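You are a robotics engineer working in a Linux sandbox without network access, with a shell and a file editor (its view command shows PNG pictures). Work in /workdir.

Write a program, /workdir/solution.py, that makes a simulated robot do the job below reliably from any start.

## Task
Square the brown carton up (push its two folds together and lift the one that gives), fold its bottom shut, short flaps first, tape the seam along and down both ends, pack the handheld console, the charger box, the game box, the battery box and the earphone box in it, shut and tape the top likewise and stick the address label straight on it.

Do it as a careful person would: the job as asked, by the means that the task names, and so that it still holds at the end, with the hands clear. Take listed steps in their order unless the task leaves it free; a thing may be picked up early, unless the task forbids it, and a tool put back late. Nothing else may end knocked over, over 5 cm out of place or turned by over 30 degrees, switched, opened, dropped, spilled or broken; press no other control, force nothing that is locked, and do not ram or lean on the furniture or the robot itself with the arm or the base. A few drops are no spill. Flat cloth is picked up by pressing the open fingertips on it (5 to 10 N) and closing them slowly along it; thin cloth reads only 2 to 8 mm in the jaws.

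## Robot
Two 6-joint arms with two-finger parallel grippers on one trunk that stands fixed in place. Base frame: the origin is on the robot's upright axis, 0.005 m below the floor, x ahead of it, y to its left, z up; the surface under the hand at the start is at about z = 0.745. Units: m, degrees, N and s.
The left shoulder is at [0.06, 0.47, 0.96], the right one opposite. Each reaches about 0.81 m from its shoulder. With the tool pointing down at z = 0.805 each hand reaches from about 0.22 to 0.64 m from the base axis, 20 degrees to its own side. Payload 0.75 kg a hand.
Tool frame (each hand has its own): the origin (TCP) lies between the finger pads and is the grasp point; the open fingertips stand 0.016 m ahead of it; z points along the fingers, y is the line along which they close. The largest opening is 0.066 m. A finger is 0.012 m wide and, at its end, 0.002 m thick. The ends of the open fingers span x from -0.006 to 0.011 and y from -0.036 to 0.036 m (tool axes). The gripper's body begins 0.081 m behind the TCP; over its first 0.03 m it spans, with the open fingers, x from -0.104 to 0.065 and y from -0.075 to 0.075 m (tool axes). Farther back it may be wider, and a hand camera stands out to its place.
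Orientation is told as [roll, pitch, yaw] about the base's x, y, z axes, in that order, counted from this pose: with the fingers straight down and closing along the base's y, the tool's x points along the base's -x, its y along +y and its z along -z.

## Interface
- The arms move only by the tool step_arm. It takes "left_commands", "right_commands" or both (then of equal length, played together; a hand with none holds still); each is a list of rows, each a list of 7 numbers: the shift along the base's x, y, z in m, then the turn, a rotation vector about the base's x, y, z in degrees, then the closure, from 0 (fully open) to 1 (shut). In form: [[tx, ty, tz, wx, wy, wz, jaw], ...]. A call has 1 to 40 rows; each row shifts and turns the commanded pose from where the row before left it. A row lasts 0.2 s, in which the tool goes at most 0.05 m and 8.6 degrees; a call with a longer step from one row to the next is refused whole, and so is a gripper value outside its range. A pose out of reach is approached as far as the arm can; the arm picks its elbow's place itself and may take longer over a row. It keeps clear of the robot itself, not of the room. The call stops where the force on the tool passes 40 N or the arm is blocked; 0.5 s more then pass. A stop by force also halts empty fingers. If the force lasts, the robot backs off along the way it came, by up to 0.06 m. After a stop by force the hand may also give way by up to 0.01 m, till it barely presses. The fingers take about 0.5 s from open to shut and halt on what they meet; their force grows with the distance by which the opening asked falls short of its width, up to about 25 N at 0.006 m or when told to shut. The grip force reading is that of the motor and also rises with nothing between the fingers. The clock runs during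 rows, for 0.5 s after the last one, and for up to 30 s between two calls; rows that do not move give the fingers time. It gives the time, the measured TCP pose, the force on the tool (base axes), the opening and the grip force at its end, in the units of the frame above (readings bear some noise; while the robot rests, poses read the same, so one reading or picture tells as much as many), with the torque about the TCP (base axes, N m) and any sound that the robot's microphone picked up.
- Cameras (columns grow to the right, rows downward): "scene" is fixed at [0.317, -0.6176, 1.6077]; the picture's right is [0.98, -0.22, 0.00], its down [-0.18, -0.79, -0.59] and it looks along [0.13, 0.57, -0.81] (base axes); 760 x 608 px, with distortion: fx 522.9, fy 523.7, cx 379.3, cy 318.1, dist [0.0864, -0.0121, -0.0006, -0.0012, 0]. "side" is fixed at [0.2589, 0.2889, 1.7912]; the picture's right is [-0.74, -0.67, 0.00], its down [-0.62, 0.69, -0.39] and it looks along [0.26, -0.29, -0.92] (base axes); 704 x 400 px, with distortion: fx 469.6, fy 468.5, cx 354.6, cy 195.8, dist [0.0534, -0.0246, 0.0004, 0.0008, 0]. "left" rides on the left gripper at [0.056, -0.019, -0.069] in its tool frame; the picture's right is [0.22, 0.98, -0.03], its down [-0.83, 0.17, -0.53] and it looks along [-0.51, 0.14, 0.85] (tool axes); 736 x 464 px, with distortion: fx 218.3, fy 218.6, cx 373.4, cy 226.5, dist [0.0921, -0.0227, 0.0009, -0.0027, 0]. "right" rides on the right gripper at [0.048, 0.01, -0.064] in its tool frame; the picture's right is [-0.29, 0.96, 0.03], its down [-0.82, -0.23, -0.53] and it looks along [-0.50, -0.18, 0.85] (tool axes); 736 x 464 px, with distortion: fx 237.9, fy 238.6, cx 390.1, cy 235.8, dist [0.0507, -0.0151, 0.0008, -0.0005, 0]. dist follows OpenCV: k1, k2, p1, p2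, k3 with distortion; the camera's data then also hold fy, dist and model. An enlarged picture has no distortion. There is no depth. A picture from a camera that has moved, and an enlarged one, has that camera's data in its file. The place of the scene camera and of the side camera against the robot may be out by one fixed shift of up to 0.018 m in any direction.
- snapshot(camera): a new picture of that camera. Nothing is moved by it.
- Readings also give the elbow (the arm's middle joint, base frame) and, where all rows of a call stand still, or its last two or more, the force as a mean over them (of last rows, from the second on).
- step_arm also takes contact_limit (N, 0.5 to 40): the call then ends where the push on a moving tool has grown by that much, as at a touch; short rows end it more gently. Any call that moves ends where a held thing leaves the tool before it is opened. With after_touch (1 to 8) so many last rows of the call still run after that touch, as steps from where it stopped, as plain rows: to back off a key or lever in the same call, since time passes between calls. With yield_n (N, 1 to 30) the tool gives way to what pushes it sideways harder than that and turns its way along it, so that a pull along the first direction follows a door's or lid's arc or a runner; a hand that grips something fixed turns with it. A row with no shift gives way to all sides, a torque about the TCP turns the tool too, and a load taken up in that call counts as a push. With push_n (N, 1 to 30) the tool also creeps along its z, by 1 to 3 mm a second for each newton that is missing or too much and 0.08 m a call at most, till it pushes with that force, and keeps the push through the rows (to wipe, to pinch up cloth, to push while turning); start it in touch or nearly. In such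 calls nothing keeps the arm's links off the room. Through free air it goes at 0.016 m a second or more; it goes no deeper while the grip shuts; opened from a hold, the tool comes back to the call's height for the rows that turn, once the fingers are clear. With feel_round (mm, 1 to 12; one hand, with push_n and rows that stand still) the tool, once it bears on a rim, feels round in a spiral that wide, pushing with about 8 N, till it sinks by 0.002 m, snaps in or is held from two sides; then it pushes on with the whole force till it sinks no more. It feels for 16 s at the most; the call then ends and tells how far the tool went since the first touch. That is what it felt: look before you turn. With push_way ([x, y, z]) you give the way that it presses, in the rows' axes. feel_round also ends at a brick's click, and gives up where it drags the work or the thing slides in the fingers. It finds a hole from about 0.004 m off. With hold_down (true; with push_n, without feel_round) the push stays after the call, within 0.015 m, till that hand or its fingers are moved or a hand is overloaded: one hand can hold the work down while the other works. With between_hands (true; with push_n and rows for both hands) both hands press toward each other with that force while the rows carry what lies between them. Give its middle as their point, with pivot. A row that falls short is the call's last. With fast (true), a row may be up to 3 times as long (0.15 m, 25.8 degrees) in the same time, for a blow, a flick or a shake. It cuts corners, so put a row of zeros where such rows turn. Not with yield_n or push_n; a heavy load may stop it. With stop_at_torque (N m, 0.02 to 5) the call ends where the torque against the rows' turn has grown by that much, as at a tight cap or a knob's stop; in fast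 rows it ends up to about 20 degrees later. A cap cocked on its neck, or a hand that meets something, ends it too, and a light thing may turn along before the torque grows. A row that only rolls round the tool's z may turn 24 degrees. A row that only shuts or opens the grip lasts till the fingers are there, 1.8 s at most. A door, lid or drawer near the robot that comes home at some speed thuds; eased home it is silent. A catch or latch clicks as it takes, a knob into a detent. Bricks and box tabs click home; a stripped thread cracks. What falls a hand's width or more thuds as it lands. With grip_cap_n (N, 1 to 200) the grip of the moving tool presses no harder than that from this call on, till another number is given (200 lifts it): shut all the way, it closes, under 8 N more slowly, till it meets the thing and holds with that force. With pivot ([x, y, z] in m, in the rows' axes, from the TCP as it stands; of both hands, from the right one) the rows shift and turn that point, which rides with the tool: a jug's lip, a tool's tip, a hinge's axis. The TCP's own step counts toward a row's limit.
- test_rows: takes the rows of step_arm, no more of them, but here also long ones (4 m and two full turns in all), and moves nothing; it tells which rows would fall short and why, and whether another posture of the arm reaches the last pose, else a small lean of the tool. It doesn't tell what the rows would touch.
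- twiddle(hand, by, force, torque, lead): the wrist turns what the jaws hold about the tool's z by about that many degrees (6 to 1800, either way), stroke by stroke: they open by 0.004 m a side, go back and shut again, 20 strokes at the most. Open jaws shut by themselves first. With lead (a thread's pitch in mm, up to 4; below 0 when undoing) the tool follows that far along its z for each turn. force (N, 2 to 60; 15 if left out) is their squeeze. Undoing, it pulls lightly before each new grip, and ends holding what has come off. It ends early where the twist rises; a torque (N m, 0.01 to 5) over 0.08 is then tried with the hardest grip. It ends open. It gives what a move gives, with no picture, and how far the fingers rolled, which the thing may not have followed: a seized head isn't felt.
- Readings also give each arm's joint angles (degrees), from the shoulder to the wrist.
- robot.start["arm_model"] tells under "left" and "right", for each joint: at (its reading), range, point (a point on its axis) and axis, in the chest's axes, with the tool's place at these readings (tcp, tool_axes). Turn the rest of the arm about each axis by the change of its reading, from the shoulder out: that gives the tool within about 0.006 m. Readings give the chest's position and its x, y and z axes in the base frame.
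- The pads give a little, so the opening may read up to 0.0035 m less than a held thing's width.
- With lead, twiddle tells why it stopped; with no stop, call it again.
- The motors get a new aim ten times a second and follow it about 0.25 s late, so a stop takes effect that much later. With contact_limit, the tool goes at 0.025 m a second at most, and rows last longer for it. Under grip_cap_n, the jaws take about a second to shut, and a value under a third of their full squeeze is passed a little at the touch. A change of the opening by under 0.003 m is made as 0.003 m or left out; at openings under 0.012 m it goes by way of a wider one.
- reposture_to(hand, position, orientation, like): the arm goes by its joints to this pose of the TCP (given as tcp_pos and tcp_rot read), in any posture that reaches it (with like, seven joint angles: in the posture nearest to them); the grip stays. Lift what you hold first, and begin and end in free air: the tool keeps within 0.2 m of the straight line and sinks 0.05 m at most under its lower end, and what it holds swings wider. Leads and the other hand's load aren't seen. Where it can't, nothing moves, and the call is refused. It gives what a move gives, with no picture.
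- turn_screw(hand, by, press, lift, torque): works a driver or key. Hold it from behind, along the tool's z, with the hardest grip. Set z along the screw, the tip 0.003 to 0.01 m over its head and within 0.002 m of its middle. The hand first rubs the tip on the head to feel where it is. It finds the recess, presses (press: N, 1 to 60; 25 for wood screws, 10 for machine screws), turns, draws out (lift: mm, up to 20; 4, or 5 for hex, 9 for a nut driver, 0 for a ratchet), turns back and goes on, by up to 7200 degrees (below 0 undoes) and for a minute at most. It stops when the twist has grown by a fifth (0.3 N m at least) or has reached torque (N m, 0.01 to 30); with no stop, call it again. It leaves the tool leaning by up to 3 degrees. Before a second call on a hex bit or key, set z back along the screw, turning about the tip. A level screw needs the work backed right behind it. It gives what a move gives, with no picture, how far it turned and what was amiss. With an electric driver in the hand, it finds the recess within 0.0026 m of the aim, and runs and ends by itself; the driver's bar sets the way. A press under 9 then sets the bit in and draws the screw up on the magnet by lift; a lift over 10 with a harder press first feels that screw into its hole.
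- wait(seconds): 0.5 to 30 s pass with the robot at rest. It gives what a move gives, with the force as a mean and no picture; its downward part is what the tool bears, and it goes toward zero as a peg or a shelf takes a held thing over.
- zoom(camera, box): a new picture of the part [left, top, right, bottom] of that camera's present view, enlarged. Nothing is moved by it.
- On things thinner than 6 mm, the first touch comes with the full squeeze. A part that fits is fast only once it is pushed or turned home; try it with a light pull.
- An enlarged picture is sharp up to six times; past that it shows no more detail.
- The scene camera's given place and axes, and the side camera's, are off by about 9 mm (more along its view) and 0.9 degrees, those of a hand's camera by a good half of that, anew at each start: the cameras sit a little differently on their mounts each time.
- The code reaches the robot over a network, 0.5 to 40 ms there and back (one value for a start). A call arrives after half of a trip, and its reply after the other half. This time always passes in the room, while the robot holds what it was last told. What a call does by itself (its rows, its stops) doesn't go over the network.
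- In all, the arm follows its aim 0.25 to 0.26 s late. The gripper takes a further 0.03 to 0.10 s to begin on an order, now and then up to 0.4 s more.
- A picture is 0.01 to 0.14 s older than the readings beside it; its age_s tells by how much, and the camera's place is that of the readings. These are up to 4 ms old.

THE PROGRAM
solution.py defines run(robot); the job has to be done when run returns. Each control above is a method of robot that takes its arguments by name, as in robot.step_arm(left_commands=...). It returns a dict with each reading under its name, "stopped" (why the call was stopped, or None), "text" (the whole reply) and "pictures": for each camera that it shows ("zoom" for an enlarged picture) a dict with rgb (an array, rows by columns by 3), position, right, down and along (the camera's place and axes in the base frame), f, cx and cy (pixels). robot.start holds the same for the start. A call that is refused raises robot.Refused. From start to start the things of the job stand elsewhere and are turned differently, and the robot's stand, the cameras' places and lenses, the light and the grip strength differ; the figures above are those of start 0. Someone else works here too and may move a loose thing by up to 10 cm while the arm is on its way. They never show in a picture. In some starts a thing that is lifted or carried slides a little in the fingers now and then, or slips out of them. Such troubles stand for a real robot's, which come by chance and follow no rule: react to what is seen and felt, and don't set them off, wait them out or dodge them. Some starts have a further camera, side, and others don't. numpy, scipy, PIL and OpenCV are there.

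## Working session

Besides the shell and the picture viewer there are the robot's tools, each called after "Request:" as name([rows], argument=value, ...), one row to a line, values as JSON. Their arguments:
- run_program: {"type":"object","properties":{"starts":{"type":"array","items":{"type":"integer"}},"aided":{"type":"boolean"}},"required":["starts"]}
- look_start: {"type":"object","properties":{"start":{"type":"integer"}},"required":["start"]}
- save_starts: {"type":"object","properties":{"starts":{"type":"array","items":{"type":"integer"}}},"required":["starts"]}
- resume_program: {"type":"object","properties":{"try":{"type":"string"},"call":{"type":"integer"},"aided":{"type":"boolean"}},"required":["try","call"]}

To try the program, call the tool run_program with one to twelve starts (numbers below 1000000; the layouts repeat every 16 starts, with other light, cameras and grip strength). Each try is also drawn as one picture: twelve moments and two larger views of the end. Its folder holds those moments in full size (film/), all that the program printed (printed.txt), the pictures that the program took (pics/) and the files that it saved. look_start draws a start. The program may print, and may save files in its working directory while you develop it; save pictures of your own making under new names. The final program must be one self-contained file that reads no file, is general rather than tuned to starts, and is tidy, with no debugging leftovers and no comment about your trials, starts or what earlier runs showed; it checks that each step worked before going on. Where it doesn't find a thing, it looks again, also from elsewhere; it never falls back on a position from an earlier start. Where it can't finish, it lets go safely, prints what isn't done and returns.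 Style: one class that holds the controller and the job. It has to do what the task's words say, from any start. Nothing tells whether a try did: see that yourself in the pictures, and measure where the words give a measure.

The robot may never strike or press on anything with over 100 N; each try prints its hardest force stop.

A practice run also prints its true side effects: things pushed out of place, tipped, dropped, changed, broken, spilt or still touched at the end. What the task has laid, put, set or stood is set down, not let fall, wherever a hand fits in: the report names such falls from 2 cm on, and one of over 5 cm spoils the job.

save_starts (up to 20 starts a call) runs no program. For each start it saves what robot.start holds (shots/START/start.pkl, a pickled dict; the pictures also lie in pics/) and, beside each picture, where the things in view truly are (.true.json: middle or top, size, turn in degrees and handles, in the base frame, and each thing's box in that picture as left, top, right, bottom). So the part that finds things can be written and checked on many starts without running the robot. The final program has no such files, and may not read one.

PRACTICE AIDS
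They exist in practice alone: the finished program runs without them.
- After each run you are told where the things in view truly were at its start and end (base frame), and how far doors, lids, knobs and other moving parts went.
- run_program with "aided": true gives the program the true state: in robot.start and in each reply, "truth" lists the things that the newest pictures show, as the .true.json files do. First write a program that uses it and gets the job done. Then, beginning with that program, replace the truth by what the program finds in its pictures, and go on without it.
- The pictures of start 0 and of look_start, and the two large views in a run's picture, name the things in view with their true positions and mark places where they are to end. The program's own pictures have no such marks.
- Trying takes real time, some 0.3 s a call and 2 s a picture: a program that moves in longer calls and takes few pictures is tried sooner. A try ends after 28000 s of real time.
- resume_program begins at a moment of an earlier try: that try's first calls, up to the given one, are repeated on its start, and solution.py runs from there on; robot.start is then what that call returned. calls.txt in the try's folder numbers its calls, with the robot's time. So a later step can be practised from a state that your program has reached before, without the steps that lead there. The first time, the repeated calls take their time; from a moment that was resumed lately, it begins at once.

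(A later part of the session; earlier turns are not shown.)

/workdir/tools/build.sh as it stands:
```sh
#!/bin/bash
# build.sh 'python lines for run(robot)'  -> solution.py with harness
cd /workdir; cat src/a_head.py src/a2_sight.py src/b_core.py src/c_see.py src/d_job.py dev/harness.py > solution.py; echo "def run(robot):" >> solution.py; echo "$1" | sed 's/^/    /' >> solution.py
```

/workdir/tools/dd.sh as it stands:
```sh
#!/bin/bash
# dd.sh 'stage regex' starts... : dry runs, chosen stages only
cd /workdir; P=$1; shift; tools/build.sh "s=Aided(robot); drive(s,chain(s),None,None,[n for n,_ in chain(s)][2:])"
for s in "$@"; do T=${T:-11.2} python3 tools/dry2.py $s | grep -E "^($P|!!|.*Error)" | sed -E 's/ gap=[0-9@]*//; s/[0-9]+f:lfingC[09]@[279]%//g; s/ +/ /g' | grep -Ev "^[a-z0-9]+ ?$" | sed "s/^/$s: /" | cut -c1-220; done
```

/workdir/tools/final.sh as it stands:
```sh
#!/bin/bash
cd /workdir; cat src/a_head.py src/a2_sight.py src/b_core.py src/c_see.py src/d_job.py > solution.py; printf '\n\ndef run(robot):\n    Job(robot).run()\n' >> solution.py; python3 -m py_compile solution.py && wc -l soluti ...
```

```bash
cd /workdir && cut -c1-90 runs/150_start960005/log.txt; tools/dd.sh 'xxxx' 9 3 | tail; tools/final.sh; rm -rf tmp/src_151; cp -r src tmp/src_151; cp solution.py tmp/solution_151.py; python3 -m pyflakes solution.py 2>&1 | head
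```

```text
  carton [440, 62, -94, 0, 1, 0, -1, -75] err [0, -1, -1, 0, 1, 0, 0, -56] [0.17, 0.17, 0.
  seen [-2, -21]
  carton [425, 56, -90, 0, 0, 2, -2, -18] err [0, -2, 0, 0, 0, 2, -1, 1] [0.2] #33
[424, -89, -1, -19] ([-23, 111], [0, 0]) ([-22, 111], [0, 0]) C[501, 59, 797] -89/90
[432, -91, -104, -34] ([50, -7], [2, 3]) ([-10, 3], [1, 7]) C[509, 56, 797] -91/90
[408, -94, -63, -20] ([59, 115], [1, -1]) ([23, 113], [0, -1]) C[484, 47, 797] -94/90
  carton [407, 51, -95, 0, 0, 2, -64, -17] err [0, -2, -1, 0, 0, 2, -1, 3] [0.23, 0.23, 0.
  seen [-64, -21]
  carton [425, 55, -91, 0, 1, 2, -65, -18] err [-1, -2, -1, 0, 1, 1, -2, 2] [0.24] #38
[426, -90, -63, -20] ([-24, 111], [1, 0]) ([-22, 112], [2, 0]) C[503, 58, 797] -90/90
[420, -91, -63, -102] ([-6, -9], [-2, -1]) ([46, -10], [0, 4]) C[500, 57, 806] -90/93
[426, -91, -63, -60] ([41, 115], [2, 0]) ([41, 113], [0, -1]) C[503, 56, 797] -91/90
  carton [425, 55, -91, 0, 0, 2, -65, -58] err [-1, -2, 0, 0, 0, 2, -3, 2] [0.26, 0.27, 0.
  seen [-65, -58]
1558 solution.py
python3.13: No module named pyflakes
```

Request:
run_program(starts=[880002,880004,880005,880006,880007,880008,880010,880011,880012,880013,880014,880015])

```text
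start 880002: the program ran to its end; ended at 998 s after 568 calls; force stops 0; side effects: none; picture: runs/151_start880002/film.png
truly, at the start (base frame, m): brown carton middle [0.488, 0.083, 0.747], turned -103.0 degrees; handheld console middle [0.648, 0.497, 0.763], turned -30.0 degrees; brown carton inside top [0.445, 0.094, 0.823], turned -103.0 degrees; charger box middle [0.567, 0.448, 0.769], turned 82.0 degrees; game box middle [0.667, 0.397, 0.761], turned -105.0 degrees; battery box middle [0.543, 0.336, 0.762], turned -75.0 degrees; earphone box middle [0.669, 0.278, 0.765], turned 10.0 degrees; address label middle [0.333, -0.416, 0.828], turned -103.0 degrees; brown carton back bottom flap middle [0.367, -0.042, 0.756], turned to 0.0 degrees (shut 90.0, open 0.0); brown carton right bottom flap middle [0.362, -0.077, 0.749], turned to -0.0 degrees (shut 90.0, open 0.0); brown carton back wall middle [0.453, -0.063, 0.756], turned to 178.0 degrees (shut 90.0, open 0.0); brown carton front bottom flap middle [0.402, 0.104, 0.747], turned to 0.0 degrees (shut 90.0, open 0.0); brown carton back top flap middle [0.54, -0.083, 0.756], turned to 0.0 degrees (shut 90.0, open 0.0); brown carton left bottom flap middle [0.414, 0.137, 0.753], turned to 0.0 degrees (shut 90.0, open 0.0); brown carton left wall middle [0.496, 0.117, 0.753], turned to 2.0 degrees (shut 90.0, open 0.0); red tape gun middle [0.416, -0.314, 0.782], turned -13.0 degrees
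truly, at the end (base frame, m): brown carton middle [0.513, 0.034, 0.797], turned -68.0 degrees; handheld console middle [0.417, 0.069, 0.762], turned 22.0 degrees; brown carton inside top [0.442, 0.005, 0.753], turned -68.0 degrees; charger box middle [0.413, -0.015, 0.764], turned -158.0 degrees; game box middle [0.494, -0.051, 0.76], turned -159.0 degrees; battery box middle [0.476, 0.017, 0.758], turned 22.0 degrees; earphone box middle [0.476, 0.018, 0.779], turned 22.0 degrees; address label middle [0.416, -0.006, 0.85], turned -159.0 degrees; brown carton left top flap middle [0.415, 0.073, 0.844], turned to 90.0 degrees (shut 90.0, open 0.0); brown carton left wall middle [0.4, 0.108, 0.797], turned to 89.4 degrees (shut 90.0, open 0.0); brown carton back top flap middle [0.406, -0.01, 0.848], turned to 90.3 degrees (shut 90.0, open 0.0); brown carton front top flap middle [0.477, 0.02, 0.848], turned to 90.2 degrees (shut 90.0, open 0.0); brown carton back wall middle [0.371, -0.025, 0.797], turned to 90.6 degrees (shut 90.0, open 0.0); brown carton left bottom flap middle [0.415, 0.073, 0.75], turned to 89.7 degrees (shut 90.0, open 0.0); brown carton right top flap middle [0.469, -0.064, 0.844], turned to 90.0 degrees (shut 90.0, open 0.0); brown carton back bottom flap middle [0.406, -0.01, 0.747], turned to 90.0 degrees (shut 90.0, open 0.0)
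truly, parts that move: brown carton back bottom flap turns from 90 (shut) to 0 (open) degrees: 0 at the start, -2.4 to 90.3 on the way, 90 at the end; brown carton right bottom flap turns from 90 (shut) to 0 (open) degrees: -0 at the start, -0 to 140.6 on the way, 89.7 at the end; brown carton back wall turns from 90 (shut) to 0 (open) degrees: 178 at the start, 45 to 178 on the way, 90.6 at the end; brown carton front bottom flap turns from 90 (shut) to 0 (open) degrees: 0 at the start, 0 to 90.3 on the way, 90 at the end; brown carton back top flap turns from 90 (shut) to 0 (open) degrees: 0 at the start, -105.8 to 90.3 on the way, 90.3 at the end; brown carton left bottom flap turns from 90 (shut) to 0 (open) degrees: 0 at the start, 0 to 141.5 on the way, 89.7 at the end; brown carton left wall turns from 90 (shut) to 0 (open) degrees: 2 at the start, 2 to 90 on the way, 89.4 at the end; brown carton right wall turns from 90 (shut) to 0 (open) degrees: 2 at the start, 2 to 135 on the way, 89.4 at the end
The carton is packed, taped and labelled.

start 880004: the program ran to its end; ended at 1038 s after 598 calls; force stops 0; side effects: none; picture: runs/151_start880004/film.png
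truly, at the start (base frame, m): brown carton middle [0.49, 0.021, 0.75], turned -118.0 degrees; handheld console middle [0.514, 0.368, 0.766], turned 40.0 degrees; brown carton inside top [0.451, 0.042, 0.827], turned -118.0 degrees; charger box middle [0.584, 0.288, 0.772], turned -168.0 degrees; game box middle [0.631, 0.424, 0.765], turned -134.0 degrees; battery box middle [0.688, 0.3, 0.766], turned 154.0 degrees; earphone box middle [0.731, 0.359, 0.769], turned 10.0 degrees; address label middle [0.354, -0.453, 0.831], turned -106.0 degrees; brown carton back bottom flap middle [0.341, -0.069, 0.759], turned to 0.0 degrees (shut 90.0, open 0.0); brown carton back wall middle [0.419, -0.111, 0.759], turned to 178.0 degrees (shut 90.0, open 0.0); brown carton right wall middle [0.402, -0.142, 0.753], turned to 2.0 degrees (shut 90.0, open 0.0); brown carton front bottom flap middle [0.412, 0.063, 0.75], turned to 0.0 degrees (shut 90.0, open 0.0); brown carton left bottom flap middle [0.432, 0.092, 0.756], turned to 0.0 degrees (shut 90.0, open 0.0); brown carton left wall middle [0.507, 0.052, 0.756], turned to 2.0 degrees (shut 90.0, open 0.0); brown carton back top flap middle [0.497, -0.153, 0.759], turned to 0.0 degrees (shut 90.0, open 0.0); brown carton right top flap middle [0.477, -0.182, 0.753], turned to -0.0 degrees (shut 90.0, open 0.0)
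truly, at the end (base frame, m): brown carton middle [0.508, 0.036, 0.801], turned -68.0 degrees; handheld console middle [0.409, 0.069, 0.765], turned 19.0 degrees; brown carton inside top [0.437, 0.007, 0.756], turned -68.0 degrees; charger box middle [0.408, -0.01, 0.768], turned -159.0 degrees; game box middle [0.493, -0.05, 0.764], turned 18.0 degrees; battery box middle [0.478, 0.02, 0.761], turned -158.0 degrees; earphone box middle [0.476, 0.02, 0.783], turned 22.0 degrees; address label middle [0.414, -0.002, 0.853], turned -158.0 degrees; brown carton left top flap middle [0.411, 0.075, 0.847], turned to 89.9 degrees (shut 90.0, open 0.0); brown carton left wall middle [0.396, 0.11, 0.801], turned to 89.0 degrees (shut 90.0, open 0.0); brown carton back top flap middle [0.402, -0.009, 0.851], turned to 90.2 degrees (shut 90.0, open 0.0); brown carton front top flap middle [0.473, 0.022, 0.851], turned to 90.2 degrees (shut 90.0, open 0.0); brown carton back wall middle [0.366, -0.023, 0.801], turned to 91.0 degrees (shut 90.0, open 0.0); brown carton left bottom flap middle [0.411, 0.075, 0.754], turned to 89.7 degrees (shut 90.0, open 0.0); brown carton right top flap middle [0.464, -0.063, 0.847], turned to 89.9 degrees (shut 90.0, open 0.0); brown carton back bottom flap middle [0.402, -0.009, 0.75], turned to 90.0 degrees (shut 90.0, open 0.0)
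truly, parts that move: brown carton back bottom flap turns from 90 (shut) to 0 (open) degrees: 0 at the start, -2.2 to 90.3 on the way, 90 at the end; brown carton back wall turns from 90 (shut) to 0 (open) degrees: 178 at the start, 45 to 178 on the way, 91 at the end; brown carton right wall turns from 90 (shut) to 0 (open) degrees: 2 at the start, 2 to 135 on the way, 89 at the end; brown carton front bottom flap turns from 90 (shut) to 0 (open) degrees: 0 at the start, 0 to 90.3 on the way, 90 at the end; brown carton left bottom flap turns from 90 (shut) to 0 (open) degrees: 0 at the start, 0 to 141.2 on the way, 89.7 at the end; brown carton left wall turns from 90 (shut) to 0 (open) degrees: 2 at the start, 2 to 89.6 on the way, 89 at the end; brown carton back top flap turns from 90 (shut) to 0 (open) degrees: 0 at the start, -107.3 to 90.3 on the way, 90.2 at the end; brown carton right top flap turns from 90 (shut) to 0 (open) degrees: -0 at the start, -0 to 141.1 on the way, 89.9 at the end
The carton is packed, taped and labelled.

start 880005: the program ran to its end; ended at 952 s after 529 calls; force stops 0; side effects: none; picture: runs/151_start880005/film.png
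truly, at the start (base frame, m): brown carton middle [0.47, 0.054, 0.746], turned -92.0 degrees; handheld console middle [0.485, 0.475, 0.762], turned 163.0 degrees; brown carton inside top [0.425, 0.055, 0.823], turned -92.0 degrees; charger box middle [0.451, 0.376, 0.769], turned 103.0 degrees; game box middle [0.564, 0.378, 0.761], turned 110.0 degrees; battery box middle [0.482, 0.258, 0.762], turned -174.0 degrees; earphone box middle [0.587, 0.277, 0.765], turned -155.0 degrees; address label middle [0.418, -0.393, 0.828], turned -88.0 degrees; brown carton back bottom flap middle [0.377, -0.093, 0.755], turned to 0.0 degrees (shut 90.0, open 0.0); brown carton right bottom flap middle [0.379, -0.128, 0.749], turned to -0.0 degrees (shut 90.0, open 0.0); brown carton back wall middle [0.465, -0.096, 0.755], turned to 178.0 degrees (shut 90.0, open 0.0); brown carton front bottom flap middle [0.381, 0.057, 0.746], turned to 0.0 degrees (shut 90.0, open 0.0); brown carton right wall middle [0.464, -0.131, 0.749], turned to 2.0 degrees (shut 90.0, open 0.0); brown carton left bottom flap middle [0.386, 0.092, 0.753], turned to 0.0 degrees (shut 90.0, open 0.0); brown carton left wall middle [0.471, 0.089, 0.753], turned to 2.0 degrees (shut 90.0, open 0.0); brown carton back top flap middle [0.554, -0.099, 0.755], turned to 0.0 degrees (shut 90.0, open 0.0)
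truly, at the end (base frame, m): brown carton middle [0.515, 0.041, 0.797], turned -67.0 degrees; handheld console middle [0.418, 0.075, 0.762], turned -157.0 degrees; brown carton inside top [0.444, 0.011, 0.752], turned -67.0 degrees; charger box middle [0.417, -0.01, 0.764], turned -157.0 degrees; game box middle [0.504, -0.043, 0.76], turned -159.0 degrees; battery box middle [0.477, 0.024, 0.758], turned 23.0 degrees; earphone box middle [0.479, 0.026, 0.78], turned -157.0 degrees; address label middle [0.421, 0.0, 0.849], turned -156.0 degrees; brown carton left top flap middle [0.416, 0.078, 0.844], turned to 89.9 degrees (shut 90.0, open 0.0); brown carton left wall middle [0.4, 0.113, 0.797], turned to 89.5 degrees (shut 90.0, open 0.0); brown carton back top flap middle [0.409, -0.006, 0.847], turned to 90.2 degrees (shut 90.0, open 0.0); brown carton front top flap middle [0.48, 0.026, 0.847], turned to 90.2 degrees (shut 90.0, open 0.0); brown carton back wall middle [0.374, -0.021, 0.797], turned to 90.5 degrees (shut 90.0, open 0.0); brown carton left bottom flap middle [0.416, 0.078, 0.75], turned to 89.7 degrees (shut 90.0, open 0.0); brown carton right top flap middle [0.473, -0.058, 0.844], turned to 89.9 degrees (shut 90.0, open 0.0); brown carton back bottom flap middle [0.409, -0.006, 0.746], turned to 90.0 degrees (shut 90.0, open 0.0)
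truly, parts that move: brown carton back bottom flap turns from 90 (shut) to 0 (open) degrees: 0 at the start, -3 to 90.3 on the way, 90 at the end; brown carton right bottom flap turns from 90 (shut) to 0 (open) degrees: -0 at the start, -0 to 140.9 on the way, 89.7 at the end; brown carton back wall turns from 90 (shut) to 0 (open) degrees: 178 at the start, 45 to 178 on the way, 90.5 at the end; brown carton front bottom flap turns from 90 (shut) to 0 (open) degrees: 0 at the start, -1.5 to 90.3 on the way, 90 at the end; brown carton right wall turns from 90 (shut) to 0 (open) degrees: 2 at the start, 2 to 135 on the way, 89.5 at the end; brown carton left bottom flap turns from 90 (shut) to 0 (open) degrees: 0 at the start, 0 to 141.9 on the way, 89.7 at the end; brown carton left wall turns from 90 (shut) to 0 (open) degrees: 2 at the start, 2 to 89.6 on the way, 89.5 at the end; brown carton back top flap turns from 90 (shut) to 0 (open) degrees: 0 at the start, -105.4 to 90.3 on the way, 90.2 at the end
The carton is packed, taped and labelled.

start 880006: the program ran to its end; ended at 942 s after 522 calls; force stops 0; side effects: none; picture: runs/151_start880006/film.png
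truly, at the start (base frame, m): brown carton middle [0.469, 0.156, 0.74], turned -95.0 degrees; handheld console middle [0.311, 0.454, 0.756], turned 94.0 degrees; brown carton inside top [0.425, 0.16, 0.817], turned -95.0 degrees; charger box middle [0.391, 0.411, 0.763], turned -95.0 degrees; game box middle [0.378, 0.539, 0.755], turned -41.0 degrees; battery box middle [0.486, 0.427, 0.756], turned 58.0 degrees; earphone box middle [0.504, 0.542, 0.759], turned -32.0 degrees; address label middle [0.461, -0.352, 0.821], turned -83.0 degrees; label feeder middle [0.486, -0.349, 0.784], turned -83.0 degrees; black plug middle [0.607, -0.649, 0.744], turned 10.0 degrees; red plug middle [0.623, -0.626, 0.744], turned 13.0 degrees; black job board middle [0.413, 0.492, 0.742], turned -84.0 degrees; yellow plug middle [0.664, -0.638, 0.744], turned -17.0 degrees; cream job board middle [0.518, -0.286, 0.742], turned -83.0 degrees; red tape gun middle [0.505, -0.227, 0.775], turned 7.0 degrees; white plug middle [0.77, -0.623, 0.744], turned -26.0 degrees
truly, at the end (base frame, m): brown carton middle [0.51, 0.038, 0.791], turned -68.0 degrees; handheld console middle [0.411, 0.072, 0.755], turned -158.0 degrees; brown carton inside top [0.439, 0.009, 0.746], turned -68.0 degrees; charger box middle [0.41, -0.01, 0.759], turned -158.0 degrees; game box middle [0.496, -0.044, 0.755], turned 23.0 degrees; battery box middle [0.475, 0.026, 0.752], turned 22.0 degrees; earphone box middle [0.474, 0.023, 0.775], turned 21.0 degrees; address label middle [0.415, -0.002, 0.843], turned -158.0 degrees; brown carton left top flap middle [0.411, 0.077, 0.837], turned to 90.0 degrees (shut 90.0, open 0.0); brown carton left wall middle [0.397, 0.112, 0.791], turned to 89.5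 degrees (shut 90.0, open 0.0); brown carton back top flap middle [0.403, -0.007, 0.841], turned to 90.3 degrees (shut 90.0, open 0.0); brown carton front top flap middle [0.474, 0.024, 0.841], turned to 90.3 degrees (shut 90.0, open 0.0); brown carton left bottom flap middle [0.411, 0.077, 0.744], turned to 89.7 degrees (shut 90.0, open 0.0); brown carton back wall middle [0.368, -0.021, 0.791], turned to 90.5 degrees (shut 90.0, open 0.0); brown carton right top flap middle [0.466, -0.06, 0.837], turned to 90.0 degrees (shut 90.0, open 0.0); brown carton back bottom flap middle [0.403, -0.007, 0.74], turned to 90.0 degrees (shut 90.0, open 0.0)
truly, parts that move: brown carton left bottom flap turns from 90 (shut) to 0 (open) degrees: 0 at the start, 0 to 141.1 on the way, 89.7 at the end; brown carton front bottom flap turns from 90 (shut) to 0 (open) degrees: 0 at the start, 0 to 90.3 on the way, 90 at the end; brown carton left wall turns from 90 (shut) to 0 (open) degrees: 2 at the start, 2 to 89.6 on the way, 89.5 at the end; brown carton left top flap turns from 90 (shut) to 0 (open) degrees: 0 at the start, 0 to 141.4 on the way, 90 at the end; brown carton back bottom flap turns from 90 (shut) to 0 (open) degrees: 0 at the start, -2.7 to 90.3 on the way, 90 at the end; brown carton right bottom flap turns from 90 (shut) to 0 (open) degrees: -0 at the start, -0 to 140.8 on the way, 89.7 at the end; brown carton right wall turns from 90 (shut) to 0 (open) degrees: 2 at the start, 2 to 135 on the way, 89.5 at the end; brown carton back wall turns from 90 (shut) to 0 (open) degrees: 178 at the start, 45 to 178 on the way, 90.5 at the end
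The carton is packed, taped and labelled.

start 880007: the program ran to its end; ended at 1036 s after 594 calls; force stops 0; side effects: none; picture: runs/151_start880007/film.png
truly, at the start (base frame, m): brown carton middle [0.51, 0.07, 0.742], turned -101.0 degrees; handheld console middle [0.452, 0.36, 0.757], turned -81.0 degrees; brown carton inside top [0.466, 0.079, 0.818], turned -101.0 degrees; charger box middle [0.537, 0.267, 0.765], turned -8.0 degrees; game box middle [0.545, 0.402, 0.757], turned -137.0 degrees; battery box middle [0.629, 0.257, 0.758], turned 106.0 degrees; earphone box middle [0.669, 0.34, 0.761], turned 43.0 degrees; address label middle [0.345, -0.392, 0.823], turned -92.0 degrees; brown carton back bottom flap middle [0.393, -0.059, 0.751], turned to 0.0 degrees (shut 90.0, open 0.0); brown carton right bottom flap middle [0.39, -0.094, 0.744], turned to -0.0 degrees (shut 90.0, open 0.0); brown carton back wall middle [0.48, -0.077, 0.751], turned to 178.0 degrees (shut 90.0, open 0.0); brown carton right wall middle [0.473, -0.111, 0.744], turned to 2.0 degrees (shut 90.0, open 0.0); brown carton front bottom flap middle [0.423, 0.088, 0.742], turned to 0.0 degrees (shut 90.0, open 0.0); red tape gun middle [0.408, -0.276, 0.777], turned -2.0 degrees; brown carton left bottom flap middle [0.433, 0.121, 0.748], turned to 0.0 degrees (shut 90.0, open 0.0); brown carton back top flap middle [0.567, -0.094, 0.751], turned to 0.0 degrees (shut 90.0, open 0.0)
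truly, at the end (base frame, m): brown carton middle [0.507, 0.043, 0.792], turned -67.0 degrees; handheld console middle [0.409, 0.075, 0.756], turned 22.0 degrees; brown carton inside top [0.437, 0.013, 0.748], turned -67.0 degrees; charger box middle [0.411, -0.007, 0.761], turned 23.0 degrees; game box middle [0.494, -0.045, 0.756], turned -159.0 degrees; battery box middle [0.472, 0.026, 0.754], turned 22.0 degrees; earphone box middle [0.472, 0.027, 0.778], turned 113.0 degrees; address label middle [0.415, -0.001, 0.845], turned -157.0 degrees; brown carton left top flap middle [0.408, 0.08, 0.839], turned to 90.0 degrees (shut 90.0, open 0.0); brown carton left wall middle [0.392, 0.115, 0.792], turned to 89.5 degrees (shut 90.0, open 0.0); brown carton front top flap middle [0.472, 0.028, 0.843], turned to 90.2 degrees (shut 90.0, open 0.0); brown carton back top flap middle [0.402, -0.004, 0.843], turned to 90.3 degrees (shut 90.0, open 0.0); brown carton left bottom flap middle [0.408, 0.08, 0.745], turned to 89.7 degrees (shut 90.0, open 0.0); brown carton back wall middle [0.367, -0.019, 0.792], turned to 90.5 degrees (shut 90.0, open 0.0); brown carton right top flap middle [0.466, -0.055, 0.839], turned to 90.0 degrees (shut 90.0, open 0.0); brown carton front bottom flap middle [0.472, 0.028, 0.742], turned to 90.0 degrees (shut 90.0, open 0.0)
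truly, parts that move: brown carton back bottom flap turns from 90 (shut) to 0 (open) degrees: 0 at the start, -2.1 to 90.3 on the way, 90 at the end; brown carton right bottom flap turns from 90 (shut) to 0 (open) degrees: -0 at the start, -0 to 140.5 on the way, 89.7 at the end; brown carton back wall turns from 90 (shut) to 0 (open) degrees: 178 at the start, 45 to 178 on the way, 90.5 at the end; brown carton right wall turns from 90 (shut) to 0 (open) degrees: 2 at the start, 2 to 135 on the way, 89.5 at the end; brown carton front bottom flap turns from 90 (shut) to 0 (open) degrees: 0 at the start, -1.5 to 90.3 on the way, 90 at the end; brown carton left bottom flap turns from 90 (shut) to 0 (open) degrees: 0 at the start, 0 to 141.2 on the way, 89.7 at the end; brown carton back top flap turns from 90 (shut) to 0 (open) degrees: 0 at the start, -103.2 to 90.3 on the way, 90.3 at the end; brown carton right top flap turns from 90 (shut) to 0 (open) degrees: -0 at the start, -0 to 140.9 on the way, 90 at the end
The carton is packed, taped and labelled.

start 880008: the program ran to its end; ended at 939 s after 537 calls; force stops 0; side effects: none; picture: runs/151_start880008/film.png
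truly, at the start (base frame, m): brown carton middle [0.452, 0.12, 0.748], turned -93.0 degrees; handheld console middle [0.583, 0.411, 0.764], turned -120.0 degrees; brown carton inside top [0.407, 0.122, 0.825], turned -93.0 degrees; charger box middle [0.527, 0.51, 0.771], turned -109.0 degrees; game box middle [0.475, 0.414, 0.763], turned -74.0 degrees; battery box middle [0.435, 0.529, 0.764], turned 3.0 degrees; earphone box middle [0.363, 0.417, 0.767], turned -28.0 degrees; address label middle [0.435, -0.358, 0.83], turned -85.0 degrees; label feeder middle [0.461, -0.356, 0.792], turned -85.0 degrees; black job board middle [0.473, 0.452, 0.751], turned 72.0 degrees; red plug middle [0.616, -0.725, 0.752], turned -18.0 degrees; black plug middle [0.647, -0.707, 0.752], turned 57.0 degrees; cream job board middle [0.495, -0.295, 0.751], turned -85.0 degrees; white plug middle [0.715, -0.669, 0.752], turned 1.0 degrees; brown carton left bottom flap middle [0.369, 0.16, 0.755], turned to 0.0 degrees (shut 90.0, open 0.0); brown carton left wall middle [0.454, 0.155, 0.755], turned to 2.0 degrees (shut 90.0, open 0.0)
truly, at the end (base frame, m): brown carton middle [0.514, 0.039, 0.799], turned -68.0 degrees; handheld console middle [0.416, 0.073, 0.764], turned -160.0 degrees; brown carton inside top [0.443, 0.009, 0.754], turned -68.0 degrees; charger box middle [0.416, -0.011, 0.767], turned -157.0 degrees; game box middle [0.496, -0.047, 0.763], turned 20.0 degrees; battery box middle [0.48, 0.025, 0.76], turned 21.0 degrees; earphone box middle [0.48, 0.022, 0.783], turned 22.0 degrees; address label middle [0.419, -0.004, 0.851], turned -158.0 degrees; brown carton left top flap middle [0.415, 0.077, 0.846], turned to 90.0 degrees (shut 90.0, open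 0.0); brown carton left wall middle [0.4, 0.112, 0.799], turned to 89.3 degrees (shut 90.0, open 0.0); brown carton back top flap middle [0.408, -0.007, 0.849], turned to 90.3 degrees (shut 90.0, open 0.0); brown carton front top flap middle [0.479, 0.024, 0.849], turned to 90.3 degrees (shut 90.0, open 0.0); brown carton back wall middle [0.372, -0.021, 0.799], turned to 90.7 degrees (shut 90.0, open 0.0); brown carton left bottom flap middle [0.415, 0.077, 0.752], turned to 89.7 degrees (shut 90.0, open 0.0); brown carton right top flap middle [0.471, -0.06, 0.846], turned to 90.0 degrees (shut 90.0, open 0.0); brown carton back bottom flap middle [0.408, -0.007, 0.748], turned to 90.0 degrees (shut 90.0, open 0.0)
truly, parts that move: brown carton left bottom flap turns from 90 (shut) to 0 (open) degrees: 0 at the start, 0 to 141.4 on the way, 89.7 at the end; brown carton left wall turns from 90 (shut) to 0 (open) degrees: 2 at the start, 2 to 89.6 on the way, 89.3 at the end; brown carton front bottom flap turns from 90 (shut) to 0 (open) degrees: 0 at the start, -0.7 to 90.3 on the way, 90 at the end; brown carton left top flap turns from 90 (shut) to 0 (open) degrees: 0 at the start, 0 to 141.5 on the way, 90 at the end; brown carton right bottom flap turns from 90 (shut) to 0 (open) degrees: -0 at the start, -0 to 140.9 on the way, 89.7 at the end; brown carton back bottom flap turns from 90 (shut) to 0 (open) degrees: 0 at the start, -2.9 to 90.3 on the way, 90 at the end; brown carton right wall turns from 90 (shut) to 0 (open) degrees: 2 at the start, 2 to 135 on the way, 89.3 at the end; brown carton back wall turns from 90 (shut) to 0 (open) degrees: 178 at the start, 45 to 178 on the way, 90.7 at the end
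The carton is packed, taped and labelled.

start 880010: the program ran to its end; ended at 1056 s after 599 calls; force stops 0; side effects: none; picture: runs/151_start880010/film.png
truly, at the start (base frame, m): brown carton middle [0.482, 0.24, 0.738], turned -99.0 degrees; handheld console middle [0.703, 0.539, 0.754], turned -83.0 degrees; brown carton inside top [0.438, 0.246, 0.815], turned -99.0 degrees; charger box middle [0.607, 0.56, 0.762], turned -162.0 degrees; game box middle [0.619, 0.462, 0.754], turned -46.0 degrees; battery box middle [0.524, 0.571, 0.755], turned 179.0 degrees; earphone box middle [0.496, 0.478, 0.758], turned 45.0 degrees; address label middle [0.408, -0.381, 0.82], turned -86.0 degrees; brown carton back bottom flap middle [0.372, 0.105, 0.748], turned to 0.0 degrees (shut 90.0, open 0.0); brown carton back wall middle [0.46, 0.092, 0.748], turned to 178.0 degrees (shut 90.0, open 0.0); brown carton back top flap middle [0.548, 0.078, 0.748], turned to 0.0 degrees (shut 90.0, open 0.0); brown carton left bottom flap middle [0.403, 0.287, 0.745], turned to 0.0 degrees (shut 90.0, open 0.0); brown carton front bottom flap middle [0.394, 0.253, 0.738], turned to 0.0 degrees (shut 90.0, open 0.0); brown carton left wall middle [0.487, 0.274, 0.745], turned to 2.0 degrees (shut 90.0, open 0.0); red tape gun middle [0.466, -0.253, 0.774], turned 14.0 degrees; brown carton front top flap middle [0.57, 0.226, 0.738], turned to 0.0 degrees (shut 90.0, open 0.0)
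truly, at the end (base frame, m): brown carton middle [0.512, 0.038, 0.789], turned -67.0 degrees; handheld console middle [0.414, 0.077, 0.754], turned 23.0 degrees; brown carton inside top [0.441, 0.009, 0.744], turned -67.0 degrees; charger box middle [0.415, -0.011, 0.758], turned -158.0 degrees; game box middle [0.497, -0.043, 0.753], turned 20.0 degrees; battery box middle [0.476, 0.024, 0.75], turned -158.0 degrees; earphone box middle [0.478, 0.022, 0.774], turned 112.0 degrees; address label middle [0.416, -0.003, 0.842], turned -158.0 degrees; brown carton left top flap middle [0.414, 0.076, 0.836], turned to 90.0 degrees (shut 90.0, open 0.0); brown carton left wall middle [0.399, 0.111, 0.789], turned to 89.3 degrees (shut 90.0, open 0.0); brown carton back top flap middle [0.406, -0.008, 0.84], turned to 90.3 degrees (shut 90.0, open 0.0); brown carton front top flap middle [0.477, 0.023, 0.84], turned to 90.2 degrees (shut 90.0, open 0.0); brown carton back wall middle [0.371, -0.023, 0.789], turned to 90.7 degrees (shut 90.0, open 0.0); brown carton left bottom flap middle [0.414, 0.076, 0.742], turned to 89.7 degrees (shut 90.0, open 0.0); brown carton right top flap middle [0.47, -0.06, 0.836], turned to 90.0 degrees (shut 90.0, open 0.0); brown carton back bottom flap middle [0.406, -0.008, 0.738], turned to 90.0 degrees (shut 90.0, open 0.0)
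truly, parts that move: brown carton back bottom flap turns from 90 (shut) to 0 (open) degrees: 0 at the start, -2.7 to 90.3 on the way, 90 at the end; brown carton back wall turns from 90 (shut) to 0 (open) degrees: 178 at the start, 45 to 178 on the way, 90.7 at the end; brown carton back top flap turns from 90 (shut) to 0 (open) degrees: 0 at the start, -105.9 to 90.3 on the way, 90.3 at the end; brown carton left bottom flap turns from 90 (shut) to 0 (open) degrees: 0 at the start, 0 to 141.7 on the way, 89.7 at the end; brown carton front bottom flap turns from 90 (shut) to 0 (open) degrees: 0 at the start, -0.4 to 90.3 on the way, 90 at the end; brown carton left wall turns from 90 (shut) to 0 (open) degrees: 2 at the start, 2 to 89.8 on the way, 89.3 at the end; brown carton front top flap turns from 90 (shut) to 0 (open) degrees: 0 at the start, -104.3 to 90.3 on the way, 90.2 at the end; brown carton left top flap turns from 90 (shut) to 0 (open) degrees: 0 at the start, 0 to 141.4 on the way, 90 at the end
The carton is packed, taped and labelled.

start 880011: the program ran to its end; ended at 997 s after 553 calls; force stops 0; side effects: none; picture: runs/151_start880011/film.png
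truly, at the start (base frame, m): brown carton middle [0.381, 0.1, 0.736], turned -90.0 degrees; handheld console middle [0.709, 0.311, 0.752], turned -112.0 degrees; brown carton inside top [0.336, 0.1, 0.813], turned -90.0 degrees; charger box middle [0.627, 0.412, 0.758], turned 138.0 degrees; game box middle [0.57, 0.315, 0.751], turned 171.0 degrees; battery box middle [0.541, 0.457, 0.752], turned 16.0 degrees; earphone box middle [0.489, 0.376, 0.755], turned -109.0 degrees; address label middle [0.339, -0.36, 0.818], turned -92.0 degrees; brown carton back bottom flap middle [0.291, -0.05, 0.745], turned to 0.0 degrees (shut 90.0, open 0.0); black job board middle [0.586, 0.361, 0.738], turned 59.0 degrees; brown carton right bottom flap middle [0.295, -0.085, 0.739], turned to -0.0 degrees (shut 90.0, open 0.0); brown carton back wall middle [0.38, -0.05, 0.745], turned to 178.0 degrees (shut 90.0, open 0.0); brown carton front bottom flap middle [0.292, 0.1, 0.736], turned to 0.0 degrees (shut 90.0, open 0.0); brown carton left bottom flap middle [0.296, 0.135, 0.743], turned to 0.0 degrees (shut 90.0, open 0.0); brown carton back top flap middle [0.468, -0.051, 0.745], turned to 0.0 degrees (shut 90.0, open 0.0); brown carton left wall middle [0.381, 0.135, 0.743], turned to 2.0 degrees (shut 90.0, open 0.0)
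truly, at the end (base frame, m): brown carton middle [0.513, 0.041, 0.787], turned -68.0 degrees; handheld console middle [0.416, 0.075, 0.751], turned -161.0 degrees; brown carton inside top [0.442, 0.013, 0.742], turned -68.0 degrees; charger box middle [0.414, -0.009, 0.754], turned -158.0 degrees; game box middle [0.496, -0.044, 0.75], turned -158.0 degrees; battery box middle [0.479, 0.027, 0.747], turned 21.0 degrees; earphone box middle [0.48, 0.023, 0.769], turned -68.0 degrees; address label middle [0.417, 0.001, 0.839], turned -159.0 degrees; brown carton left top flap middle [0.415, 0.08, 0.834], turned to 90.0 degrees (shut 90.0, open 0.0); brown carton back top flap middle [0.407, -0.003, 0.837], turned to 90.3 degrees (shut 90.0, open 0.0); brown carton left wall middle [0.401, 0.116, 0.787], turned to 89.2 degrees (shut 90.0, open 0.0); brown carton front top flap middle [0.478, 0.027, 0.837], turned to 90.2 degrees (shut 90.0, open 0.0); brown carton back wall middle [0.371, -0.018, 0.787], turned to 90.8 degrees (shut 90.0, open 0.0); brown carton left bottom flap middle [0.415, 0.08, 0.74], turned to 89.7 degrees (shut 90.0, open 0.0); brown carton right top flap middle [0.469, -0.057, 0.834], turned to 90.0 degrees (shut 90.0, open 0.0); label feeder middle [0.364, -0.361, 0.78], turned -92.0 degrees
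truly, parts that move: brown carton back bottom flap turns from 90 (shut) to 0 (open) degrees: 0 at the start, -1.6 to 90.3 on the way, 90 at the end; brown carton right bottom flap turns from 90 (shut) to 0 (open) degrees: -0 at the start, -0 to 140.7 on the way, 89.7 at the end; brown carton back wall turns from 90 (shut) to 0 (open) degrees: 178 at the start, 45 to 178 on the way, 90.8 at the end; brown carton front bottom flap turns from 90 (shut) to 0 (open) degrees: 0 at the start, 0 to 90.3 on the way, 90 at the end; brown carton left bottom flap turns from 90 (shut) to 0 (open) degrees: 0 at the start, 0 to 141.6 on the way, 89.7 at the end; brown carton back top flap turns from 90 (shut) to 0 (open) degrees: 0 at the start, -104.4 to 90.3 on the way, 90.3 at the end; brown carton left wall turns from 90 (shut) to 0 (open) degrees: 2 at the start, 2 to 89.7 on the way, 89.2 at the end; brown carton left top flap turns from 90 (shut) to 0 (open) degrees: 0 at the start, 0 to 141.2 on the way, 90 at the end
The carton is packed, taped and labelled.

start 880012: the program ran to its end; ended at 1005 s after 563 calls; force stops 0; side effects: none; picture: runs/151_start880012/film.png
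truly, at the start (base frame, m): brown carton middle [0.41, 0.162, 0.746], turned -71.0 degrees; handheld console middle [0.452, 0.543, 0.762], turned -89.0 degrees; brown carton inside top [0.368, 0.148, 0.822], turned -71.0 degrees; charger box middle [0.362, 0.587, 0.768], turned -131.0 degrees; game box middle [0.354, 0.485, 0.76], turned 161.0 degrees; battery box middle [0.258, 0.606, 0.761], turned -165.0 degrees; earphone box middle [0.245, 0.484, 0.764], turned 23.0 degrees; address label middle [0.408, -0.341, 0.827], turned -72.0 degrees; brown carton back bottom flap middle [0.376, -0.008, 0.755], turned to 0.0 degrees (shut 90.0, open 0.0); brown carton front bottom flap middle [0.326, 0.133, 0.746], turned to 0.0 degrees (shut 90.0, open 0.0); brown carton left bottom flap middle [0.318, 0.168, 0.752], turned to 0.0 degrees (shut 90.0, open 0.0); black job board middle [0.349, 0.531, 0.748], turned 93.0 degrees; brown carton back wall middle [0.46, 0.021, 0.755], turned to 178.0 degrees (shut 90.0, open 0.0); brown carton left wall middle [0.399, 0.196, 0.752], turned to 2.0 degrees (shut 90.0, open 0.0); brown carton back top flap middle [0.543, 0.05, 0.755], turned to 0.0 degrees (shut 90.0, open 0.0); red tape gun middle [0.435, -0.206, 0.781], turned 7.0 degrees
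truly, at the end (base frame, m): brown carton middle [0.512, 0.036, 0.796], turned -68.0 degrees; handheld console middle [0.411, 0.069, 0.761], turned 23.0 degrees; brown carton inside top [0.44, 0.007, 0.752], turned -68.0 degrees; charger box middle [0.415, -0.012, 0.764], turned 22.0 degrees; game box middle [0.498, -0.049, 0.76], turned -159.0 degrees; battery box middle [0.48, 0.021, 0.757], turned -159.0 degrees; earphone box middle [0.476, 0.02, 0.779], turned 22.0 degrees; address label middle [0.417, -0.003, 0.849], turned -158.0 degrees; brown carton left top flap middle [0.413, 0.075, 0.843], turned to 90.0 degrees (shut 90.0, open 0.0); brown carton left wall middle [0.399, 0.11, 0.796], turned to 89.4 degrees (shut 90.0, open 0.0); brown carton back top flap middle [0.405, -0.008, 0.847], turned to 90.3 degrees (shut 90.0, open 0.0); brown carton front top flap middle [0.476, 0.022, 0.847], turned to 90.2 degrees (shut 90.0, open 0.0); brown carton left bottom flap middle [0.413, 0.075, 0.749], turned to 89.7 degrees (shut 90.0, open 0.0); brown carton back wall middle [0.37, -0.023, 0.796], turned to 90.6 degrees (shut 90.0, open 0.0); brown carton right top flap middle [0.468, -0.062, 0.843], turned to 90.0 degrees (shut 90.0, open 0.0); brown carton back bottom flap middle [0.405, -0.008, 0.746], turned to 90.0 degrees (shut 90.0, open 0.0)
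truly, parts that move: brown carton back bottom flap turns from 90 (shut) to 0 (open) degrees: 0 at the start, -2.4 to 90.3 on the way, 90 at the end; brown carton front bottom flap turns from 90 (shut) to 0 (open) degrees: 0 at the start, 0 to 90.3 on the way, 90 at the end; brown carton left bottom flap turns from 90 (shut) to 0 (open) degrees: 0 at the start, 0 to 140.9 on the way, 89.7 at the end; brown carton back wall turns from 90 (shut) to 0 (open) degrees: 178 at the start, 45 to 178 on the way, 90.6 at the end; brown carton left wall turns from 90 (shut) to 0 (open) degrees: 2 at the start, 2 to 89.6 on the way, 89.4 at the end; brown carton back top flap turns from 90 (shut) to 0 (open) degrees: 0 at the start, -105.3 to 90.3 on the way, 90.3 at the end; brown carton left top flap turns from 90 (shut) to 0 (open) degrees: 0 at the start, 0 to 141.2 on the way, 90 at the end; brown carton right bottom flap turns from 90 (shut) to 0 (open) degrees: -0 at the start, -0 to 140.5 on the way, 89.7 at the end
The carton is packed, taped and labelled.

start 880013: the program ran to its end; ended at 1020 s after 580 calls; force stops 1, the hardest at 40 N; side effects: none; picture: runs/151_start880013/film.png
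truly, at the start (base frame, m): brown carton middle [0.473, 0.128, 0.744], turned -93.0 degrees; handheld console middle [0.734, 0.376, 0.761], turned 48.0 degrees; brown carton inside top [0.428, 0.131, 0.821], turned -93.0 degrees; charger box middle [0.692, 0.458, 0.768], turned -12.0 degrees; game box middle [0.622, 0.372, 0.76], turned -76.0 degrees; battery box middle [0.576, 0.541, 0.761], turned -99.0 degrees; earphone box middle [0.549, 0.429, 0.764], turned -52.0 degrees; address label middle [0.422, -0.364, 0.826], turned -88.0 degrees; brown carton back bottom flap middle [0.376, -0.017, 0.754], turned to 0.0 degrees (shut 90.0, open 0.0); brown carton right bottom flap middle [0.379, -0.052, 0.747], turned to -0.0 degrees (shut 90.0, open 0.0); brown carton back wall middle [0.465, -0.021, 0.754], turned to 178.0 degrees (shut 90.0, open 0.0); brown carton right wall middle [0.463, -0.057, 0.747], turned to 2.0 degrees (shut 90.0, open 0.0); brown carton front bottom flap middle [0.384, 0.133, 0.744], turned to 0.0 degrees (shut 90.0, open 0.0); brown carton left bottom flap middle [0.39, 0.168, 0.751], turned to 0.0 degrees (shut 90.0, open 0.0); brown carton left wall middle [0.474, 0.163, 0.751], turned to 2.0 degrees (shut 90.0, open 0.0); brown carton back top flap middle [0.554, -0.026, 0.754], turned to 0.0 degrees (shut 90.0, open 0.0)
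truly, at the end (base frame, m): brown carton middle [0.521, 0.041, 0.795], turned -67.0 degrees; handheld console middle [0.431, 0.072, 0.76], turned 18.0 degrees; brown carton inside top [0.451, 0.012, 0.75], turned -67.0 degrees; charger box middle [0.424, -0.009, 0.763], turned 21.0 degrees; game box middle [0.509, -0.043, 0.759], turned 21.0 degrees; battery box middle [0.489, 0.024, 0.756], turned 23.0 degrees; earphone box middle [0.491, 0.018, 0.78], turned -69.0 degrees; address label middle [0.427, -0.001, 0.848], turned -157.0 degrees; brown carton left top flap middle [0.423, 0.079, 0.842], turned to 89.9 degrees (shut 90.0, open 0.0); brown carton left wall middle [0.408, 0.114, 0.795], turned to 89.4 degrees (shut 90.0, open 0.0); brown carton back top flap middle [0.415, -0.005, 0.846], turned to 90.2 degrees (shut 90.0, open 0.0); brown carton front top flap middle [0.486, 0.026, 0.846], turned to 90.2 degrees (shut 90.0, open 0.0); brown carton left bottom flap middle [0.423, 0.079, 0.748], turned to 89.7 degrees (shut 90.0, open 0.0); brown carton back wall middle [0.38, -0.019, 0.795], turned to 90.6 degrees (shut 90.0, open 0.0); brown carton right top flap middle [0.479, -0.057, 0.842], turned to 89.9 degrees (shut 90.0, open 0.0); brown carton back bottom flap middle [0.415, -0.005, 0.744], turned to 90.0 degrees (shut 90.0, open 0.0)
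truly, parts that move: brown carton back bottom flap turns from 90 (shut) to 0 (open) degrees: 0 at the start, -2.9 to 90.3 on the way, 90 at the end; brown carton right bottom flap turns from 90 (shut) to 0 (open) degrees: -0 at the start, -0 to 141 on the way, 89.7 at the end; brown carton back wall turns from 90 (shut) to 0 (open) degrees: 178 at the start, 45 to 178 on the way, 90.6 at the end; brown carton right wall turns from 90 (shut) to 0 (open) degrees: 2 at the start, 2 to 135 on the way, 89.4 at the end; brown carton front bottom flap turns from 90 (shut) to 0 (open) degrees: 0 at the start, 0 to 90.3 on the way, 90 at the end; brown carton left bottom flap turns from 90 (shut) to 0 (open) degrees: 0 at the start, 0 to 141.5 on the way, 89.7 at the end; brown carton left wall turns from 90 (shut) to 0 (open) degrees: 2 at the start, 2 to 89.5 on the way, 89.4 at the end; brown carton back top flap turns from 90 (shut) to 0 (open) degrees: 0 at the start, -104.9 to 90.3 on the way, 90.2 at the end
The carton is packed, taped and labelled.

start 880014: the program ran to its end; ended at 999 s after 568 calls; force stops 0; side effects: none; picture: runs/151_start880014/film.png
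truly, at the start (base frame, m): brown carton middle [0.462, 0.116, 0.737], turned -96.0 degrees; handheld console middle [0.514, 0.419, 0.753], turned -110.0 degrees; brown carton inside top [0.418, 0.121, 0.814], turned -96.0 degrees; charger box middle [0.588, 0.404, 0.762], turned 67.0 degrees; game box middle [0.607, 0.512, 0.753], turned 5.0 degrees; battery box middle [0.705, 0.376, 0.754], turned 57.0 degrees; earphone box middle [0.705, 0.504, 0.758], turned 64.0 degrees; address label middle [0.341, -0.365, 0.819], turned -101.0 degrees; brown carton back bottom flap middle [0.358, -0.023, 0.746], turned to 0.0 degrees (shut 90.0, open 0.0); brown carton right bottom flap middle [0.358, -0.059, 0.74], turned to -0.0 degrees (shut 90.0, open 0.0); brown carton front bottom flap middle [0.374, 0.126, 0.737], turned to 0.0 degrees (shut 90.0, open 0.0); brown carton back wall middle [0.446, -0.033, 0.746], turned to 178.0 degrees (shut 90.0, open 0.0); brown carton left bottom flap middle [0.382, 0.16, 0.744], turned to 0.0 degrees (shut 90.0, open 0.0); brown carton right wall middle [0.442, -0.068, 0.74], turned to 2.0 degrees (shut 90.0, open 0.0); brown carton left wall middle [0.466, 0.151, 0.744], turned to 2.0 degrees (shut 90.0, open 0.0); brown carton back top flap middle [0.534, -0.043, 0.746], turned to 0.0 degrees (shut 90.0, open 0.0)
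truly, at the end (base frame, m): brown carton middle [0.508, 0.039, 0.788], turned -66.0 degrees; handheld console middle [0.408, 0.073, 0.753], turned -156.0 degrees; brown carton inside top [0.438, 0.008, 0.743], turned -66.0 degrees; charger box middle [0.409, -0.012, 0.757], turned 24.0 degrees; game box middle [0.492, -0.047, 0.752], turned 22.0 degrees; battery box middle [0.473, 0.023, 0.75], turned 23.0 degrees; earphone box middle [0.474, 0.023, 0.775], turned -157.0 degrees; address label middle [0.412, -0.001, 0.84], turned -156.0 degrees; brown carton left top flap middle [0.409, 0.075, 0.835], turned to 89.9 degrees (shut 90.0, open 0.0); brown carton left wall middle [0.393, 0.109, 0.788], turned to 89.3 degrees (shut 90.0, open 0.0); brown carton back top flap middle [0.403, -0.009, 0.838], turned to 90.2 degrees (shut 90.0, open 0.0); brown carton front top flap middle [0.473, 0.023, 0.838], turned to 90.2 degrees (shut 90.0, open 0.0); brown carton back wall middle [0.368, -0.025, 0.788], turned to 90.7 degrees (shut 90.0, open 0.0); brown carton left bottom flap middle [0.409, 0.075, 0.741], turned to 89.7 degrees (shut 90.0, open 0.0); brown carton right top flap middle [0.468, -0.06, 0.835], turned to 89.9 degrees (shut 90.0, open 0.0); label feeder middle [0.366, -0.368, 0.781], turned -103.0 degrees
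truly, parts that move: brown carton back bottom flap turns from 90 (shut) to 0 (open) degrees: 0 at the start, -2.6 to 90.3 on the way, 90 at the end; brown carton right bottom flap turns from 90 (shut) to 0 (open) degrees: -0 at the start, -0 to 140.8 on the way, 89.7 at the end; brown carton front bottom flap turns from 90 (shut) to 0 (open) degrees: 0 at the start, 0 to 90.3 on the way, 90 at the end; brown carton back wall turns from 90 (shut) to 0 (open) degrees: 178 at the start, 45 to 178 on the way, 90.7 at the end; brown carton left bottom flap turns from 90 (shut) to 0 (open) degrees: 0 at the start, 0 to 141.3 on the way, 89.7 at the end; brown carton right wall turns from 90 (shut) to 0 (open) degrees: 2 at the start, 2 to 135 on the way, 89.3 at the end; brown carton left wall turns from 90 (shut) to 0 (open) degrees: 2 at the start, 2 to 89.9 on the way, 89.3 at the end; brown carton back top flap turns from 90 (shut) to 0 (open) degrees: 0 at the start, -102.7 to 90.3 on the way, 90.2 at the end
The carton is packed, taped and labelled.

start 880015: the program ran to its end; ended at 967 s after 547 calls; force stops 0; side effects: none; picture: runs/151_start880015/film.png
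truly, at the start (base frame, m): brown carton middle [0.497, 0.157, 0.744], turned -90.0 degrees; handheld console middle [0.388, 0.399, 0.76], turned 83.0 degrees; brown carton inside top [0.453, 0.157, 0.821], turned -90.0 degrees; charger box middle [0.508, 0.376, 0.767], turned -102.0 degrees; game box middle [0.46, 0.48, 0.759], turned 156.0 degrees; battery box middle [0.622, 0.388, 0.76], turned 178.0 degrees; earphone box middle [0.575, 0.475, 0.763], turned -55.0 degrees; address label middle [0.415, -0.35, 0.826], turned -85.0 degrees; red plug middle [0.54, -0.707, 0.748], turned -38.0 degrees; label feeder middle [0.441, -0.347, 0.788], turned -85.0 degrees; black job board middle [0.505, 0.437, 0.746], turned -73.0 degrees; black plug middle [0.595, -0.696, 0.748], turned 27.0 degrees; yellow plug middle [0.62, -0.674, 0.748], turned -1.0 degrees; brown carton left bottom flap middle [0.412, 0.192, 0.751], turned to 0.0 degrees (shut 90.0, open 0.0); white plug middle [0.673, -0.685, 0.748], turned -24.0 degrees; brown carton front bottom flap middle [0.408, 0.157, 0.744], turned to 0.0 degrees (shut 90.0, open 0.0)
truly, at the end (base frame, m): brown carton middle [0.511, 0.046, 0.795], turned -67.0 degrees; handheld console middle [0.414, 0.079, 0.759], turned 22.0 degrees; brown carton inside top [0.44, 0.016, 0.75], turned -67.0 degrees; charger box middle [0.413, -0.004, 0.762], turned -158.0 degrees; game box middle [0.498, -0.038, 0.758], turned -160.0 degrees; battery box middle [0.475, 0.031, 0.755], turned -157.0 degrees; earphone box middle [0.477, 0.031, 0.777], turned -67.0 degrees; address label middle [0.416, 0.007, 0.847], turned -157.0 degrees; brown carton left top flap middle [0.412, 0.084, 0.842], turned to 90.0 degrees (shut 90.0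, open 0.0); brown carton left wall middle [0.397, 0.119, 0.795], turned to 89.4 degrees (shut 90.0, open 0.0); brown carton back top flap middle [0.405, 0.0, 0.845], turned to 90.3 degrees (shut 90.0, open 0.0); brown carton front top flap middle [0.475, 0.031, 0.845], turned to 90.2 degrees (shut 90.0, open 0.0); brown carton back wall middle [0.369, -0.015, 0.795], turned to 90.6 degrees (shut 90.0, open 0.0); brown carton left bottom flap middle [0.412, 0.084, 0.748], turned to 89.7 degrees (shut 90.0, open 0.0); brown carton right top flap middle [0.468, -0.052, 0.842], turned to 90.0 degrees (shut 90.0, open 0.0); brown carton back bottom flap middle [0.405, 0.0, 0.744], turned to 90.0 degrees (shut 90.0, open 0.0)
truly, parts that move: brown carton left bottom flap turns from 90 (shut) to 0 (open) degrees: 0 at the start, 0 to 141.6 on the way, 89.7 at the end; brown carton front bottom flap turns from 90 (shut) to 0 (open) degrees: 0 at the start, 0 to 90.3 on the way, 90 at the end; brown carton left wall turns from 90 (shut) to 0 (open) degrees: 2 at the start, 2 to 89.7 on the way, 89.4 at the end; brown carton left top flap turns from 90 (shut) to 0 (open) degrees: 0 at the start, 0 to 141.3 on the way, 90 at the end; brown carton back bottom flap turns from 90 (shut) to 0 (open) degrees: 0 at the start, -2.9 to 90.3 on the way, 90 at the end; brown carton right bottom flap turns from 90 (shut) to 0 (open) degrees: -0 at the start, -0 to 140.7 on the way, 89.7 at the end; brown carton front top flap turns from 90 (shut) to 0 (open) degrees: 0 at the start, -106.8 to 90.3 on the way, 90.2 at the end; brown carton right top flap turns from 90 (shut) to 0 (open) degrees: -0 at the start, -0 to 140.9 on the way, 90 at the end
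The carton is packed, taped and labelled.
```

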